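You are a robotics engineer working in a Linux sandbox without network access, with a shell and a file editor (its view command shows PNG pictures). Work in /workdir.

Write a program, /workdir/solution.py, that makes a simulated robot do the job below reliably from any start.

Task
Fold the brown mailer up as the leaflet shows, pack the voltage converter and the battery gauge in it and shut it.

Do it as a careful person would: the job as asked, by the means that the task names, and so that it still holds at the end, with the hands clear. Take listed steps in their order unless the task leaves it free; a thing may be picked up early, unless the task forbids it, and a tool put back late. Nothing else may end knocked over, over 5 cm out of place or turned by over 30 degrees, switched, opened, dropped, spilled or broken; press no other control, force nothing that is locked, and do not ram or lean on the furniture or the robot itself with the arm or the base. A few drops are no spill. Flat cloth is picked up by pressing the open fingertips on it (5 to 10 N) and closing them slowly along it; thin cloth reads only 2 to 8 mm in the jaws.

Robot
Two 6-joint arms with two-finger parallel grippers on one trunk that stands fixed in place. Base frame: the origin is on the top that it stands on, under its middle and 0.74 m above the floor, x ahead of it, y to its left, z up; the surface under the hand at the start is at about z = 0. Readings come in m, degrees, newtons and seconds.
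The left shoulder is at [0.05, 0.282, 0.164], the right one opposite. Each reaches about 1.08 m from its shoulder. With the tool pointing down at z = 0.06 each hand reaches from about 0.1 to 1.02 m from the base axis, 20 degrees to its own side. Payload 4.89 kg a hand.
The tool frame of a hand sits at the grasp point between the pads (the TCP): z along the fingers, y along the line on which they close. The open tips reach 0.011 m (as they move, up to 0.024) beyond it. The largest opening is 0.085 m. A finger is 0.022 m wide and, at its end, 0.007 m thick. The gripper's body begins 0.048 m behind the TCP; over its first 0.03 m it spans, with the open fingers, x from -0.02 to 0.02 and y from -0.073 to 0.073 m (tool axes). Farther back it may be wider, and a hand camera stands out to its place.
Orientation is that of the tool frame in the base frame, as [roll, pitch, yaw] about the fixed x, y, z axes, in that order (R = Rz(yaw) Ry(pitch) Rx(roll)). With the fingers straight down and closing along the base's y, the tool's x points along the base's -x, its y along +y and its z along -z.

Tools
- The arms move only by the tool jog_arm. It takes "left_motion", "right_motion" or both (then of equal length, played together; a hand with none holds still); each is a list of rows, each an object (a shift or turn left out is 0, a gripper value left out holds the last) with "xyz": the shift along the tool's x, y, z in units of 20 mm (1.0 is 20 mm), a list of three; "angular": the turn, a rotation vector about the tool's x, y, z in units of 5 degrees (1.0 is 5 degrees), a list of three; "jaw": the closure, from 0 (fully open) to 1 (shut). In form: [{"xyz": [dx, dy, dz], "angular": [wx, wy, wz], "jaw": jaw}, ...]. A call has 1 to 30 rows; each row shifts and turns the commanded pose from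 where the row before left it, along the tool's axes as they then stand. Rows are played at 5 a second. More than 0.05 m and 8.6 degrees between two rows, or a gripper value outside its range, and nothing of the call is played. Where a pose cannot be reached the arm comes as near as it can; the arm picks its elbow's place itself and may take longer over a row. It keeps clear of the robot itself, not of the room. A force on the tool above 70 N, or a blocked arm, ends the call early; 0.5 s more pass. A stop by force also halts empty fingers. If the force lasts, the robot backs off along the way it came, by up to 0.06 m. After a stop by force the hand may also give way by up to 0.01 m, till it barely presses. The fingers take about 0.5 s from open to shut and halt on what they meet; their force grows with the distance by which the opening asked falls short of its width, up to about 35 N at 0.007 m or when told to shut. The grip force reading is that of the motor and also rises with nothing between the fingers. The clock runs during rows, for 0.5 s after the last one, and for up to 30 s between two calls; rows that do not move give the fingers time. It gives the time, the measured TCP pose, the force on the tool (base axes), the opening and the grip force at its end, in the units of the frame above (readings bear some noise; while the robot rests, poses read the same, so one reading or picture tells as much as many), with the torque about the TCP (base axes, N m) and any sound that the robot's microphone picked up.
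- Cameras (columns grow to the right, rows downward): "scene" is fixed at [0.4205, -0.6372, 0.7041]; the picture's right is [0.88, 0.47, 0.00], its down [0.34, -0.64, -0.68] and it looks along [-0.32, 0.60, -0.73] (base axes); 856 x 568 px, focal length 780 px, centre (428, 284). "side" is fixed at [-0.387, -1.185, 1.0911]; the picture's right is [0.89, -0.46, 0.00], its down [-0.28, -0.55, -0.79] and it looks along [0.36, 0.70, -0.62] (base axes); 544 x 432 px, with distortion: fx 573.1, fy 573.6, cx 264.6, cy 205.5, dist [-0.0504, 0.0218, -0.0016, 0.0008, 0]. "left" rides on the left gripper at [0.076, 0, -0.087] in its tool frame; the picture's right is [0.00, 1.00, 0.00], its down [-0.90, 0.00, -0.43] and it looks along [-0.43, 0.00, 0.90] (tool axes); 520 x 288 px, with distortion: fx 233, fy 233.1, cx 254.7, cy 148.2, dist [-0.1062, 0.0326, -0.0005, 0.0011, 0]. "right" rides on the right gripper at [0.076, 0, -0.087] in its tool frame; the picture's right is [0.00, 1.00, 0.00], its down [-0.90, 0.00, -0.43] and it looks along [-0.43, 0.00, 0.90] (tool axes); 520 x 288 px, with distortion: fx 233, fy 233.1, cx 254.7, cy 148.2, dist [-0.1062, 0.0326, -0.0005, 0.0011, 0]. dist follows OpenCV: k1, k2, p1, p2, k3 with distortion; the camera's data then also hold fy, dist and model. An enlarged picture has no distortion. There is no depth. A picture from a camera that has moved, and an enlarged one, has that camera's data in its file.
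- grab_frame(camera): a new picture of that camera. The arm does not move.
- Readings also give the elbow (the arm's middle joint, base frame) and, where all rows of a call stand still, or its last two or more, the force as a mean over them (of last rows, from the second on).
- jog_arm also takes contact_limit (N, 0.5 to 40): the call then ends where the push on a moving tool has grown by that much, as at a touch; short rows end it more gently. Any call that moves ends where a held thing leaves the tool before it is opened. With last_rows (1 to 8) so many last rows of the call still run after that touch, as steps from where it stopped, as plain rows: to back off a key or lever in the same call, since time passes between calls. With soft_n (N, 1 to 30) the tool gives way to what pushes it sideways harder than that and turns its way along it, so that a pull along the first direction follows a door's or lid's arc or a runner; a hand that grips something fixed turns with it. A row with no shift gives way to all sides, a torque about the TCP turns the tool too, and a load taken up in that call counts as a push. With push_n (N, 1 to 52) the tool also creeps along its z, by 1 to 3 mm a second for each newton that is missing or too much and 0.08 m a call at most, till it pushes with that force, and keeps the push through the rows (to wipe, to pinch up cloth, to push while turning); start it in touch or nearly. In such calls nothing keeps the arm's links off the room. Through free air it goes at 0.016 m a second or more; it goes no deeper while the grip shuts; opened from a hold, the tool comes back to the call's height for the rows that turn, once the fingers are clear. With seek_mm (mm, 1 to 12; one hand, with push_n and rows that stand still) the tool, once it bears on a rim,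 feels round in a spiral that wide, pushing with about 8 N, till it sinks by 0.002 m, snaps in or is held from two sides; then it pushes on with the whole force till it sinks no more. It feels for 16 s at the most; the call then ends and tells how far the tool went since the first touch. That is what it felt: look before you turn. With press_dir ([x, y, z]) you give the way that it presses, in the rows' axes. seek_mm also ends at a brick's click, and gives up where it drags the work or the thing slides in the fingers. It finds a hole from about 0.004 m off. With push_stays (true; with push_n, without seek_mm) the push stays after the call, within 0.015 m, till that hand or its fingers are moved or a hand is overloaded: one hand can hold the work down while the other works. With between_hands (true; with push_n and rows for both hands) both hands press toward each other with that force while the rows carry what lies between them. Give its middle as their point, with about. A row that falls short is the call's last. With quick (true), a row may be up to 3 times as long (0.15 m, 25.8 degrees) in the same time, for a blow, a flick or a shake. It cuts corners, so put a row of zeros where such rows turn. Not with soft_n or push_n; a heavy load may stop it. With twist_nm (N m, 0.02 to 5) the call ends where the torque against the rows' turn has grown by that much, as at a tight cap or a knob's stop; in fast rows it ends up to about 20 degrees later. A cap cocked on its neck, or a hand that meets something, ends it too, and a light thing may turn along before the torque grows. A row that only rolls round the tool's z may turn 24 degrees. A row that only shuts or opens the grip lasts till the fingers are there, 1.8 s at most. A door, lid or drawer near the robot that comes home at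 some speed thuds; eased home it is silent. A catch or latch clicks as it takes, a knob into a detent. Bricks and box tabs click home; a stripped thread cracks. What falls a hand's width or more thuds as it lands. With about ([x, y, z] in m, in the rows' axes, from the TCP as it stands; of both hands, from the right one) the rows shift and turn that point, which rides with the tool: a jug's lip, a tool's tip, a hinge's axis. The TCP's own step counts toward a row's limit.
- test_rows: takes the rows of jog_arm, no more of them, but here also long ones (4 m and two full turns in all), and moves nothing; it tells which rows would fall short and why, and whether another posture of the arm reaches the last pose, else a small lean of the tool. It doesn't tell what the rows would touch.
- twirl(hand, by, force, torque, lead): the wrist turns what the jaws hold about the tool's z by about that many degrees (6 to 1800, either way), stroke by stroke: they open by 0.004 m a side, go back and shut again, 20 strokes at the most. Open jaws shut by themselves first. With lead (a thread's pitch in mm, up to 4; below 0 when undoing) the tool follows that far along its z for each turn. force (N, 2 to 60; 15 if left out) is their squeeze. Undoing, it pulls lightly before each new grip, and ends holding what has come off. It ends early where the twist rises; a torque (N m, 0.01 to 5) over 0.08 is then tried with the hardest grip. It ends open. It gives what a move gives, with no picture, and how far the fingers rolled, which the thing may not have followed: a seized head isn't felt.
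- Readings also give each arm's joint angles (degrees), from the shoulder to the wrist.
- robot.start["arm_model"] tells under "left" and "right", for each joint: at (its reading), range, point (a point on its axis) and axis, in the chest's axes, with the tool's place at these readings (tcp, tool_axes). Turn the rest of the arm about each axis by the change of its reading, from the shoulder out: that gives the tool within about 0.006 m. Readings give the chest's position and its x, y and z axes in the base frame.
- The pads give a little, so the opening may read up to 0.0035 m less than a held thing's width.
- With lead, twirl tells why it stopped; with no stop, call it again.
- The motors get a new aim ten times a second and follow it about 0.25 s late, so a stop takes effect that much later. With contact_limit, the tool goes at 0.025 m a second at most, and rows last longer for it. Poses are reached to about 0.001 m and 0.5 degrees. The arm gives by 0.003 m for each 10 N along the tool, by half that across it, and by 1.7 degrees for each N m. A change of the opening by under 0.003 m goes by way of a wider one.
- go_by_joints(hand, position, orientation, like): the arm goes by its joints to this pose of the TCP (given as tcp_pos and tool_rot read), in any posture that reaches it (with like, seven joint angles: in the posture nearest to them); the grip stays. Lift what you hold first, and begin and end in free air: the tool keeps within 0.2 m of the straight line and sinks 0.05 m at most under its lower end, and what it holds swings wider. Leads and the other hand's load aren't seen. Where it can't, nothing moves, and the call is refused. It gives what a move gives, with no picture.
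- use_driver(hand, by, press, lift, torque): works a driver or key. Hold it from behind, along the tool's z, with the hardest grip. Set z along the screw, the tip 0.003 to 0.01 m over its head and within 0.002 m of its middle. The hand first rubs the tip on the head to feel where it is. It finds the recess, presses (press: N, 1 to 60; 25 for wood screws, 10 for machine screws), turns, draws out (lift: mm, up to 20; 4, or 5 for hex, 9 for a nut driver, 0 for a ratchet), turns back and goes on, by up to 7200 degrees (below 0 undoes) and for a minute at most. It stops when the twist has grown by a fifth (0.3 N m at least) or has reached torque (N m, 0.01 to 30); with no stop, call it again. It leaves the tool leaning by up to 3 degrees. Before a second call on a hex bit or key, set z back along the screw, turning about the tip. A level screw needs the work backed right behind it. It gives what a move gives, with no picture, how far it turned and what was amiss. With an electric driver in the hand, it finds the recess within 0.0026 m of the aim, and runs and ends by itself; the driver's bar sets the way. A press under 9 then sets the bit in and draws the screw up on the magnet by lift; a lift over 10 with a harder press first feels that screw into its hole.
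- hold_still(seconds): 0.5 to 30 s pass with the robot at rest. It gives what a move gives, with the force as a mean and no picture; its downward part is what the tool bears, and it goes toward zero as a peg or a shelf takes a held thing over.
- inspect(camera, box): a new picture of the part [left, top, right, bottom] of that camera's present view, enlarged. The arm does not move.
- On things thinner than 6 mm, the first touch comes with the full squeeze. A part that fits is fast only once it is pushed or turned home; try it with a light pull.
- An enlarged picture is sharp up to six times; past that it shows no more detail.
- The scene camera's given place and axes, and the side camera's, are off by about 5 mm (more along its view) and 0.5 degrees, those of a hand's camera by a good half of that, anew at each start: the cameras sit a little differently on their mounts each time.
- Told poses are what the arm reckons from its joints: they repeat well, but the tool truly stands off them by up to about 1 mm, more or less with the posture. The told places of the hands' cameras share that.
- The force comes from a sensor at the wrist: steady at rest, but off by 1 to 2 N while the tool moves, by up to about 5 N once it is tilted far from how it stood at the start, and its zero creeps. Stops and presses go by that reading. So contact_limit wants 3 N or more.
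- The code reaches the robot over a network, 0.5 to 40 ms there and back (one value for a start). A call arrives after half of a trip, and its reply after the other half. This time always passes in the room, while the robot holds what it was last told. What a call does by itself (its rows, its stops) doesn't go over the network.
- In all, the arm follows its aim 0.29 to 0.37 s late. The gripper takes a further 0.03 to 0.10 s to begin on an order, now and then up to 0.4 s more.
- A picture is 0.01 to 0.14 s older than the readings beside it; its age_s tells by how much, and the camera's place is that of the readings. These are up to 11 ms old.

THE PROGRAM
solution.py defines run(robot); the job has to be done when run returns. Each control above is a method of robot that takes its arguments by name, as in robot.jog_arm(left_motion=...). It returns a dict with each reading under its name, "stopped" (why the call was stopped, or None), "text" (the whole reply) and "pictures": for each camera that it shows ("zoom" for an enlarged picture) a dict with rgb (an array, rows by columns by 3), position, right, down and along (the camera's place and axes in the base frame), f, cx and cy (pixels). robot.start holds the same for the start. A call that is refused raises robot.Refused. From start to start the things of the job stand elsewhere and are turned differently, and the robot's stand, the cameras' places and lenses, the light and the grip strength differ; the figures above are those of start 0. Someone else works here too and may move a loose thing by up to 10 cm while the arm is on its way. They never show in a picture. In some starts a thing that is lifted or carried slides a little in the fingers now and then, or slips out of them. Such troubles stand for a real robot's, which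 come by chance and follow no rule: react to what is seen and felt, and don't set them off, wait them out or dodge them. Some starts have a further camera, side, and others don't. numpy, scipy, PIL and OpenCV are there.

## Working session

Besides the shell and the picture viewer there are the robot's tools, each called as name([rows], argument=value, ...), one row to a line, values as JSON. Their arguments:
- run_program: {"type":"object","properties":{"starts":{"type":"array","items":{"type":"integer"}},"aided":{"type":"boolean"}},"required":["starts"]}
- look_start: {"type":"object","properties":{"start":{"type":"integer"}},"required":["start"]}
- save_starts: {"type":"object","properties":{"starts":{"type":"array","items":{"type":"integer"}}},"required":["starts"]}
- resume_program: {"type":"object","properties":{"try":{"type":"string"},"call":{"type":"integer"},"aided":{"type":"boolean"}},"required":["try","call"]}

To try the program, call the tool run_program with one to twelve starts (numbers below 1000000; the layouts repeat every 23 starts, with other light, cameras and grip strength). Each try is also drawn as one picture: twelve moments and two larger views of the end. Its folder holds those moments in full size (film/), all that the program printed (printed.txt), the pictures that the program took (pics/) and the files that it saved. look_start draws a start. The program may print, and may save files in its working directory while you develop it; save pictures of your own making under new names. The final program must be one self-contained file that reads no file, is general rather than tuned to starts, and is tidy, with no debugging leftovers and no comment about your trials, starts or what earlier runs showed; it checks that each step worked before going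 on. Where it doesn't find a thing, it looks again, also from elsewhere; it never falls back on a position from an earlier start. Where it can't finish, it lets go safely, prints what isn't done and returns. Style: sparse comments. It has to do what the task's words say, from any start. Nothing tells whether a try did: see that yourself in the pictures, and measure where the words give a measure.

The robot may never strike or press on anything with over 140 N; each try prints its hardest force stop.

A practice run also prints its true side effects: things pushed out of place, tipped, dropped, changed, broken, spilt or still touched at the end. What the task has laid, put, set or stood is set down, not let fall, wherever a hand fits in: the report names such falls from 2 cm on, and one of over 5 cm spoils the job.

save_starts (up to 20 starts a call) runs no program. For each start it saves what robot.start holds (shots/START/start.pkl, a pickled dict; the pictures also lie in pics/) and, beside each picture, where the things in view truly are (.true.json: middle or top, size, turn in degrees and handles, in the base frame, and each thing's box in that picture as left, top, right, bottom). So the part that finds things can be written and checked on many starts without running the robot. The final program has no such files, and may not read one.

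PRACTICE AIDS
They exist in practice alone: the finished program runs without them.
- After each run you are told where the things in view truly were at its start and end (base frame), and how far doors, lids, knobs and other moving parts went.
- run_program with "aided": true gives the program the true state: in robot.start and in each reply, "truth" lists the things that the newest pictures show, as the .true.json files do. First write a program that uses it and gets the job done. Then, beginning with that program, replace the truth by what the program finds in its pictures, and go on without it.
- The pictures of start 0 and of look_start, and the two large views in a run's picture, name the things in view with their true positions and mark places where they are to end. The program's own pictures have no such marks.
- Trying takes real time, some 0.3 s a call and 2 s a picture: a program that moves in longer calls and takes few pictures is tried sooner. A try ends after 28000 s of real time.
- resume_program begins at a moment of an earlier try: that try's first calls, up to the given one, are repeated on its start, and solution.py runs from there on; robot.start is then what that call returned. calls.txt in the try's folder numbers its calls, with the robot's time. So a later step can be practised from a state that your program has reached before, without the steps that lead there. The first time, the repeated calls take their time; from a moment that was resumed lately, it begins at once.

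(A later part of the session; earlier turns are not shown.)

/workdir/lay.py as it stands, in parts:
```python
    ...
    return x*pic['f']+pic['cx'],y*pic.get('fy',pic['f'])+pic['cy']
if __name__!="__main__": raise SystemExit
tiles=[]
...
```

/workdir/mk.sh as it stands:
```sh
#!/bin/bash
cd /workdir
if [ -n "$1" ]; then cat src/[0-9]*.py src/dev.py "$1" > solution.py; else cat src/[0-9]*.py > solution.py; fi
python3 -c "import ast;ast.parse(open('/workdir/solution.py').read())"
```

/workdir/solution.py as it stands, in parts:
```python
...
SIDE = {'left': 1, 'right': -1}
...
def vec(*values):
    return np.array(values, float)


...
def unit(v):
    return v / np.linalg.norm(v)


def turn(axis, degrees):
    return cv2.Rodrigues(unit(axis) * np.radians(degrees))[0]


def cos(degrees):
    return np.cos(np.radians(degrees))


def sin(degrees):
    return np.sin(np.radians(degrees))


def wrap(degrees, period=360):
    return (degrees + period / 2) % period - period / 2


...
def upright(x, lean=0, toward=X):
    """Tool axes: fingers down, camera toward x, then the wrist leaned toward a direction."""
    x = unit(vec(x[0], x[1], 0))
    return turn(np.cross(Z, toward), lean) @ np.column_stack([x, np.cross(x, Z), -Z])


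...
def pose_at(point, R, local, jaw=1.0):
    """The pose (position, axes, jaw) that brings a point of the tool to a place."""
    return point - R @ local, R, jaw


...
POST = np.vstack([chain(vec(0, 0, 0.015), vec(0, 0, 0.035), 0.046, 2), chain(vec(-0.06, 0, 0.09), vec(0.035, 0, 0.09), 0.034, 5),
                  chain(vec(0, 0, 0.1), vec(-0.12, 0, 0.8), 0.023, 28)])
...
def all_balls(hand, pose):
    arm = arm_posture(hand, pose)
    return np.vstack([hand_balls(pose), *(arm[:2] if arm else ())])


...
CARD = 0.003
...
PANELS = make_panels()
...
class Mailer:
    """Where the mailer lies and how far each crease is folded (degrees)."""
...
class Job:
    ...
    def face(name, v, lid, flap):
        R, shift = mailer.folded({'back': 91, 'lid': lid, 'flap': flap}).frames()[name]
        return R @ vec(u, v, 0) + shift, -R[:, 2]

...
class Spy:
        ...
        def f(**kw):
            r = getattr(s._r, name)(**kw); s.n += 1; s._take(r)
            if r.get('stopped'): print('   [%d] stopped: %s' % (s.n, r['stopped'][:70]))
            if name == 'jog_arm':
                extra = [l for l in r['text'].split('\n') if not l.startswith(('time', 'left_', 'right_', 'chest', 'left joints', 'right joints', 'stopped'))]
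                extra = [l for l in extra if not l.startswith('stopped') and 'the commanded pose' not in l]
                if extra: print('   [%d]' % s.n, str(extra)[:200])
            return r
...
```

View /workdir/v.png

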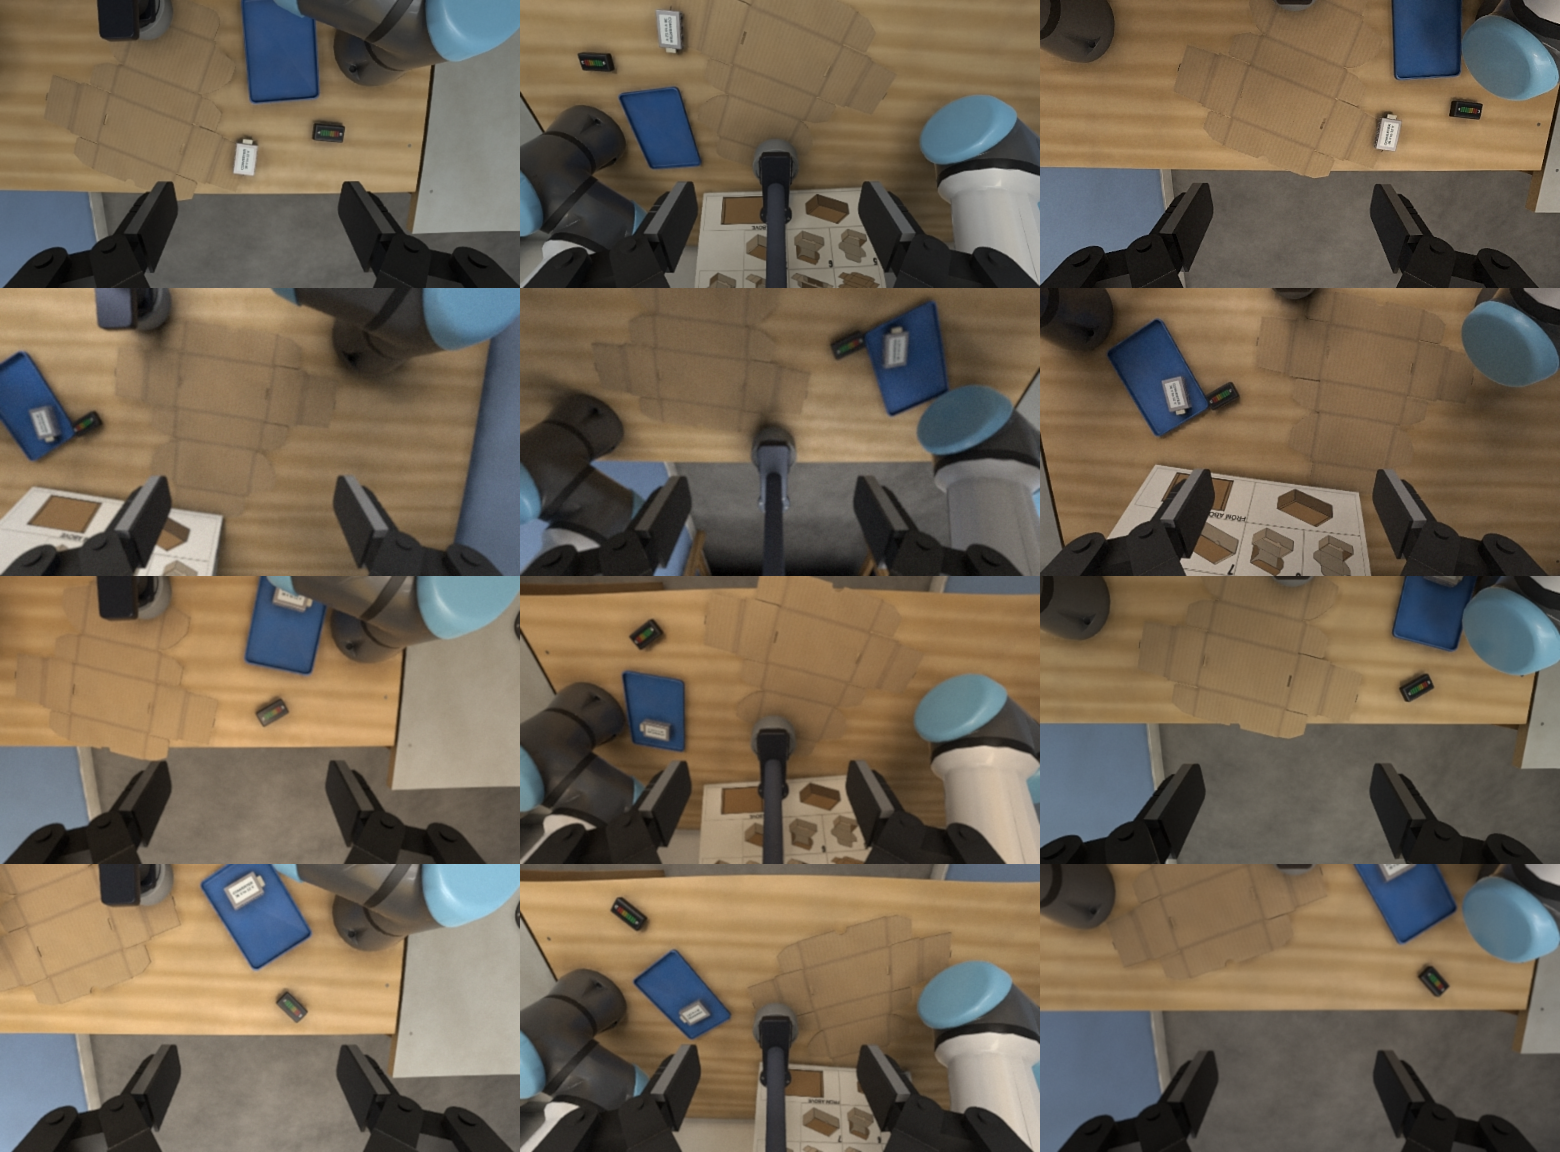

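```bash
cd /workdir; cat > src/30_vision.py <<'E'


# ---- pictures

BINS = 16
CAMERA, SIGHT = vec(0.076, 0, -0.087), vec(-sin(15), 0, cos(15))


def viewpoint(target, distance, x, tilt):
    """The pose from which the hand's camera sees a target above its fingers, looking away from x."""
    return pose_at(target, upright(x, 15 - tilt, -x), CAMERA + distance * SIGHT, 0.0)


def line_strength(grey, width=1.3):
    """For BINS directions, how much each pixel looks like an edge or a dark line across that direction (0 to 1)."""
    y, x = np.mgrid[-8:9, -8:9]
    planes = []
    for angle in np.arange(BINS) * 180 / BINS:
        across, along = (x * cos(angle) + y * sin(angle)) / width, (y * cos(angle) - x * sin(angle)) / 3.0
        bell = np.exp(-(across ** 2 + along ** 2) / 2)
        step, dip = across * bell, (across ** 2 - 1) * bell
        step, dip = [cv2.filter2D(grey, -1, (k - bell * k.sum() / bell.sum()) / abs(k).sum()) for k in (step, dip)]
        planes.append(0.6 * step ** 2 + 1.5 * np.maximum(dip, 0) ** 2)
    return np.array(planes)


def squash(energy, valid):
    grain = np.median(energy.mean(0)[valid]) if valid.any() else 1.0
    return energy / (energy + 2 * np.roll(energy, BINS // 2, 0) + 0.25 * energy.max(0) + 8 * grain + 1e-6)


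class View:
    """A picture with its camera; mount corrects the told place (turn and shift in the camera's axes)."""

    def __init__(self, name, picture, robot_balls, mounts):
        self.name, self.picture, self.mounts, self.rgb = name, picture, mounts, picture['rgb']
        self.told = np.column_stack([picture[k] for k in ('right', 'down', 'along')])
        self.free = np.ones(self.rgb.shape[:2], np.uint8)
        rim = np.array([(cos(a), sin(a), 0) for a in range(0, 360, 30)])
        for ball in robot_balls:
            ray = ball[:3] - self.place()[0]
            if ray @ self.told[:, 2] > 1.2 * ball[3] and np.linalg.norm(ray) > ball[3] + 0.012:
                disc = rim @ np.linalg.svd(ray[None])[2][[1, 2, 0]]
                cv2.fillConvexPoly(self.free, np.clip(self.project(ball[:3] + 1.1 * ball[3] * disc), -4000, 4000).astype(np.int32), 0)
        self.free = cv2.erode(self.free, np.ones((7, 7)), borderValue=0) > 0
        self.grey = np.log(self.rgb.mean(2, dtype='f4') + 12)
        self.energy = line_strength(self.grey)
        self.lines = squash(self.energy, self.free)

    def place(self, mount=None):
        mount = self.mounts[self.name] if mount is None else mount
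        return self.picture['position'] + self.told @ mount[3:], self.told @ cv2.Rodrigues(mount[:3])[0]

    def project(self, points, mount=None):
        position, axes = self.place(mount)
        local, c = (points - position) @ axes, self.picture
        x, y = np.moveaxis(local[..., :2] / np.maximum(local[..., 2:], 1e-3), -1, 0)
        k1, k2, p1, p2, k3 = c.get('dist', np.zeros(5))
        r = np.minimum(x * x + y * y, 2.5)
        radial = 1 + r * (k1 + r * (k2 + r * k3))
        x, y = x * radial + 2 * p1 * x * y + p2 * (r + 2 * x * x), y * radial + 2 * p2 * x * y + p1 * (r + 2 * y * y)
        return np.stack([x * c['f'] + c['cx'], y * c.get('fy', c['f']) + c['cy']], -1)

    def at(self, image, points):
        """The image's values where points appear, and whether they are in free view."""
        size = vec(*self.free.shape[::-1])
        column, row = np.moveaxis(np.rint(np.clip(self.project(points), 0, size - 1)).astype(int), -1, 0)
        return image[row, column], self.free[row, column]

    def flattened(self, image, grid):
        pixels = np.clip(self.project(grid), -10, 4000).astype('f4')
        return cv2.remap(image, pixels, None, cv2.INTER_LINEAR, borderMode=cv2.BORDER_REPLICATE), self.at(image, grid)[1]

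    def across(self, points, tangents):
        """Pixels, unit normals and direction bins of line pieces."""
        pixels = self.project(points)
        along = self.project(points + 0.001 * tangents) - pixels
        angle = np.arctan2(along[:, 0], -along[:, 1])
        return pixels, np.column_stack([np.cos(angle), np.sin(angle)]), np.rint(angle / np.pi * BINS).astype(int) % BINS

    def sample(self, planes, pixels, bins):
        bins = np.broadcast_to(bins, pixels.shape[:-1])
        return ndimage.map_coordinates(planes, [bins, pixels[..., 1], pixels[..., 0]], order=1)


def plane(xs, ys, z):
    return np.stack([*np.meshgrid(xs, ys, indexing='ij'), np.full((len(xs), len(ys)), z)], -1)


# ---- finding the mailer by its edges and creases

def make_edges():
    points, tangents, owners = [], [], []
    for name, (*_, outline) in PANELS.items():
        for a, b in zip(outline, np.roll(outline, -1, 0)):
            n = int(round(np.linalg.norm(b - a) / 0.006))
            for t in (np.arange(n) + 0.5) / max(n, 1):
                points.append(a + (b - a) * t), tangents.append(unit(b - a)), owners.append(list(PANELS).index(name))
    return np.array(points), np.array(tangents), np.array(owners)


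def make_chart():
    """The panels' numbers on a millimetre grid over the flat blank."""
    chart = np.full((600, 600), 255, np.uint8)
    for number, (*_, outline) in enumerate(PANELS.values()):
        cv2.fillPoly(chart, [np.rint(outline[:, 1::-1] * 1000 + 300).astype(np.int32)], number)
    return chart


EDGE_POINTS, EDGE_TANGENTS, EDGE_OWNERS = make_edges()
CHART = make_chart()
CHANCE = 0.2  # the line strength that speaks neither for nor against an edge


def edges_of(mailer):
    frames = mailer.frames()
    R, shift = [np.array([frames[name][k] for name in PANELS])[EDGE_OWNERS] for k in (0, 1)]
    points = np.einsum('nij,nj->ni', R, EDGE_POINTS) + shift
    # What lies on the table shows its upper face.
    points[:, 2] = np.maximum(points[:, 2], CARD)
    return points, np.einsum('nij,nj->ni', R, EDGE_TANGENTS)


def in_sight(view, mailer, points):
    eye, frames, seen = view.place()[0], mailer.frames(), view.at(view.free, points)[1]
    for number, name in enumerate(PANELS):
        R, shift = frames[name]
        start, ends = (eye - shift) @ R - CARD / 2 * Z, (points - shift) @ R - CARD / 2 * Z
        behind = (ends[:, 2] * np.sign(start[2]) < -0.002)
        hits = start + (ends[behind] - start) * (start[2] / (start[2] - ends[behind, 2:]))
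        seen[behind] &= CHART[tuple(np.clip(hits[:, :2] * 1000 + 300.5, 0, 599).astype(int).T)] != number
    return seen


def evidence(views, mailer):
    """For each edge point, how much the views speak for it, and in how many it is in sight."""
    points, tangents = edges_of(mailer)
    total, count = np.zeros(len(points)), np.zeros(len(points))
    for view in views:
        seen = in_sight(view, mailer, points)
        pixels, _, bins = view.across(points[seen], tangents[seen])
        total[seen] += view.sample(view.lines, pixels, bins) - CHANCE
        count += seen
    return total, count


def rough_places(views, mailer, reach, yaws, keep=6, step=0.003):
    """The likeliest places within reach, judged by the edges on the table and at the height of the rim."""
    span = int(np.ceil(0.3 / step))
    xs, ys = [c + step * np.arange(-int(r / step) - span, int(r / step) + span + 1) for c, r in zip(mailer.centre, reach)]
    points, tangents = edges_of(mailer)
    seen = np.any([in_sight(view, mailer, points) for view in views], 0) if mailer.folds else np.ones(len(points), bool)
    layers = []
    for z in (CARD, 0.06):
        level = seen & (abs(points[:, 2] - z) < 0.005) & (abs(tangents[:, 2]) < 0.3)
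        if level.any():
            flat = [view.flattened(view.grey, plane(xs, ys, z)) for view in views]
            votes = sum((squash(line_strength(grey, 1.1), free) - CHANCE) * free for grey, free in flat)
            votes /= np.sqrt(np.maximum(1, sum(free for _, free in flat)))
            layers.append((points[level] - mailer.centre, tangents[level], votes.astype('f4')))
    found, size = [], (len(xs) - 2 * span, len(ys) - 2 * span)
    for yaw in yaws:
        score, R = np.zeros(size, 'f4'), turn(Z, yaw)
        for offsets, directions, votes in layers:
            cells, directions = np.rint(offsets @ R.T / step).astype(int) + span, directions @ R.T
            bins = np.rint(np.arctan2(directions[:, 1], -directions[:, 0]) / np.pi * BINS).astype(int) % BINS
            for (i, j, _), k in zip(cells, bins):
                score += votes[k, i:i + size[0], j:j + size[1]]
        i, j = np.unravel_index(score.argmax(), size)
        found.append((score[i, j], mailer.moved(xs[i + span], ys[j + span], mailer.yaw + yaw)))
    return [place for _, place in sorted(found, key=lambda f: -f[0])[:keep]]


def refine(views, mailer, free=(), calibrate=(), windows=(4, 3, 2)):
    """Fits the mailer's place, the named folds and the named cameras' mounts to the nearest lines."""
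    mounts = views[0].mounts

    def unpack(values):
        moved = mailer.moved(*(mailer.centre[:2] + values[:2] / 1000), mailer.yaw + values[2])
        moved.folds.update({name: mailer.folds.get(name, 0) + change for name, change in zip(free, values[3:])})
        own = values[3 + len(free):].reshape(-1, 6) / 1000
        return moved, {**mounts, **dict(zip(calibrate, own))}

    values = np.concatenate([np.zeros(3 + len(free)), *(mounts[name] * 1000 for name in calibrate)])
    doubt = np.concatenate([(20, 20, 10), np.full(len(free), 15), *([6, 6, 6, 3, 3, 3] for _ in calibrate)])
    for window in windows:
        now, fitted = unpack(values)
        mounts.update(fitted)
        points, tangents = edges_of(now)
        matches, steps = [], np.arange(-window, window + 0.1, 0.25)
        for view in views:
            seen = np.flatnonzero(in_sight(view, now, points))
            pixels, normals, bins = view.across(points[seen], tangents[seen])
            track = pixels[:, None] + steps[:, None] * normals[:, None]
            best = (view.sample(view.energy, track, bins[:, None]) * np.exp(-0.5 * (steps / window) ** 2)).argmax(1)
            targets = track[np.arange(len(seen)), best]
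            weights = np.maximum(0, view.sample(view.lines, targets, bins) - CHANCE / 2) * (abs(steps[best]) < window)
            matches.append((view, seen, targets, normals, np.sqrt(weights)))

        def misfit(trial):
            moved, tried = unpack(trial)
            ends = edges_of(moved)[0]
            errors = [w * ((view.project(ends[seen], tried[view.name]) - targets) * normals).sum(1) for view, seen, targets, normals, w in matches]
            return np.concatenate([e / np.sqrt(1 + abs(e) / 0.5) for e in errors] + [trial / doubt])

        values = least_squares(misfit, values, max_nfev=6, diff_step=None, x_scale=doubt).x
    mailer, fitted = unpack(values)
    mounts.update(fitted)
    return mailer
E
cat > tv.py <<'E'
import sys,time,glob
exec(open('/workdir/solution.py').read())
def load(s, keys=None):
    shots,box=pickle.load(open(glob.glob(f'runs/*_start{s}/survey.pkl')[-1],'rb'))
    mounts={k:np.zeros(6) for k in('left','right','scene','side')}
    return {(h,k):View(h,p,np.vstack([POST]+[all_balls(x,a[x]) for x in SIDE]),mounts) for h,k,p,a in shots if h in SIDE and (keys is None or k in keys)},box,mounts
def draw(view,m):
    im=cv2.resize(view.rgb[...,::-1]*np.where(view.free,1,.5)[...,None],None,fx=1.5,fy=1.5).astype('u1')
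    p,t=edges_of(m);s=in_sight(view,m,p)
    for x,y in (view.project(p[s])+.5)*1.5-.5: im[int(round(y)),int(round(x))]=(0,255,0)
    return im
if __name__=='__main__':
  for s in map(int,sys.argv[1:]):
    V,box,mounts=load(s);t=time.time()
    use=[V[k] for k in (('left',0),('left',3),('right',0),('right',3))]
    c=rough_places(use,Mailer(.2,0,0),(.2,.3),np.arange(-180,180,2.5));t1=time.time()-t
    c=[refine(use,m,windows=(4,)) for m in c[:3]]
    sc=[evidence(use,m)[0].sum() for m in c];m=c[int(np.argmax(sc))]
    e=lambda m:'%5.1f %5.1f %5.1f'%(*((m.centre-box['centre'])[:2]*1000),wrap(m.yaw-box['yaw']))
    m2=refine(list(V.values()),m,calibrate=list(SIDE),windows=(5,4,3,2,2))
    tot,cnt=evidence(list(V.values()),m2)
    print(s,np.round(sc),e(m),'|',e(m2),'%.2f'%(tot.sum()/cnt.sum()),*[(mounts[h]*1000).round(1) for h in SIDE],'%.1f %.1f'%(t1,time.time()-t))
  cv2.imwrite('v.png',np.vstack([np.hstack([draw(V[h,k],m2) for h in SIDE]) for k in (0,3)]+[np.hstack([cv2.resize((V[h,0].lines.max(0)*300).clip(0,255).astype('u1')[...,None].repeat(3,2),None,fx=1.5,fy=1.5) for h in SIDE])]))
E
echo > e0.py; ./mk.sh e0.py; python3 tv.py 0 2 3 5 8 10 13 14 16 20 21 6
```

```text
0 [371. 372. 133.]  -1.6  -2.6   0.3 |  -0.3  -1.0  -0.0 0.23 [-9.1  1.1 -3.7  3.4  1.1 10.5] [ 0.3 -2.8 -1.9  2.9  1.4 -2.4] 2.5 4.2
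2 [576. 449. 535.]   1.0  -1.1   0.9 |   0.0   0.1   0.3 0.30 [3.5 2.3 7.4 2.2 1.5 2.5] [ 1.3  3.1  3.9 -0.5 -0.6 -5. ] 2.4 4.5
3 [549. 538. 417.]   1.3  -1.0   0.1 |   1.3   0.0  -0.1 0.29 [-4.2  1.2  2.5 -1.3  2.1  1.6] [ 1.1  3.9 -5.4  1.5  2.5 -1.8] 2.3 4.1
5 [531. 538. 422.]   0.2   1.2   0.0 |   0.7   0.9  -0.5 0.27 [-4.3  6.2 -3.6  0.7  1.6  1. ] [-3.4 -1.1  0.2 -1.5 -0.7 -4.9] 2.6 4.1
8 [577. 584. 443.]   0.7  -0.2  -0.2 |   0.7  -0.1   0.2 0.26 [-0.9  2.7 -1.2  2.4 -0.5  1. ] [0.9 2.7 5.3 1.1 0.5 1. ] 2.2 3.2
10 [420. 422. 350.]   0.9  -0.8   0.8 |   0.8  -0.2   0.1 0.28 [ 1.7  2.7  1.1  3.6  1.9 -3.8] [4.3 9.  0.8 2.8 1.6 4.6] 2.1 3.6
13 [643. 482. 634.]   0.9   1.3  -0.0 |   0.4   0.2  -0.1 0.29 [ 0.3  6.2  2.  -2.2  3.6 -4.3] [-1.4  0.3  0.6 -1.2 -2.2  0.3] 2.5 4.2
14 [597. 584. 569.]  -0.1  -2.7  -0.2 |   0.2   0.0   0.2 0.29 [-0.9  3.5  0.6 -0.1  1.4  2.6] [-1.9  0.5 -3.   1.8  0.5 -3.4] 2.6 4.7
16 [481. 474. 380.]  -0.1  -0.7  -0.7 |  -0.2  -0.4  -0.3 0.27 [ 3.4 -1.8  2.6  1.1  0.1  3.6] [ 7.9  5.5  2.1  0.2  1.3 -7.2] 2.4 3.9
20 [532. 522. 406.]   0.0  -0.7  -0.0 |   0.1  -0.1   0.3 0.27 [-4.   6.5 -0.3  2.6  0.5  1.1] [-1.1  0.9 -4.4 -0.4 -0.5 -3.5] 1.9 3.2
21 [479. 387. 461.]   1.8   0.3   0.3 |   0.7  -0.3   0.2 0.25 [-0.5 -0.4 -1.  -1.6  3.3 -5.6] [-4.9 -2.   3.7  0.7  0.5 -4.2] 2.0 3.3
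6 [432. 440. 338.]  -0.1  -2.5   0.5 |  -0.4  -0.3   0.1 0.22 [ 0.3  5.7  1.4  0.1 -0.3  2. ] [-1.6  3.2 -1.7  0.5  3.2 -0.8] 1.8 3.1
```

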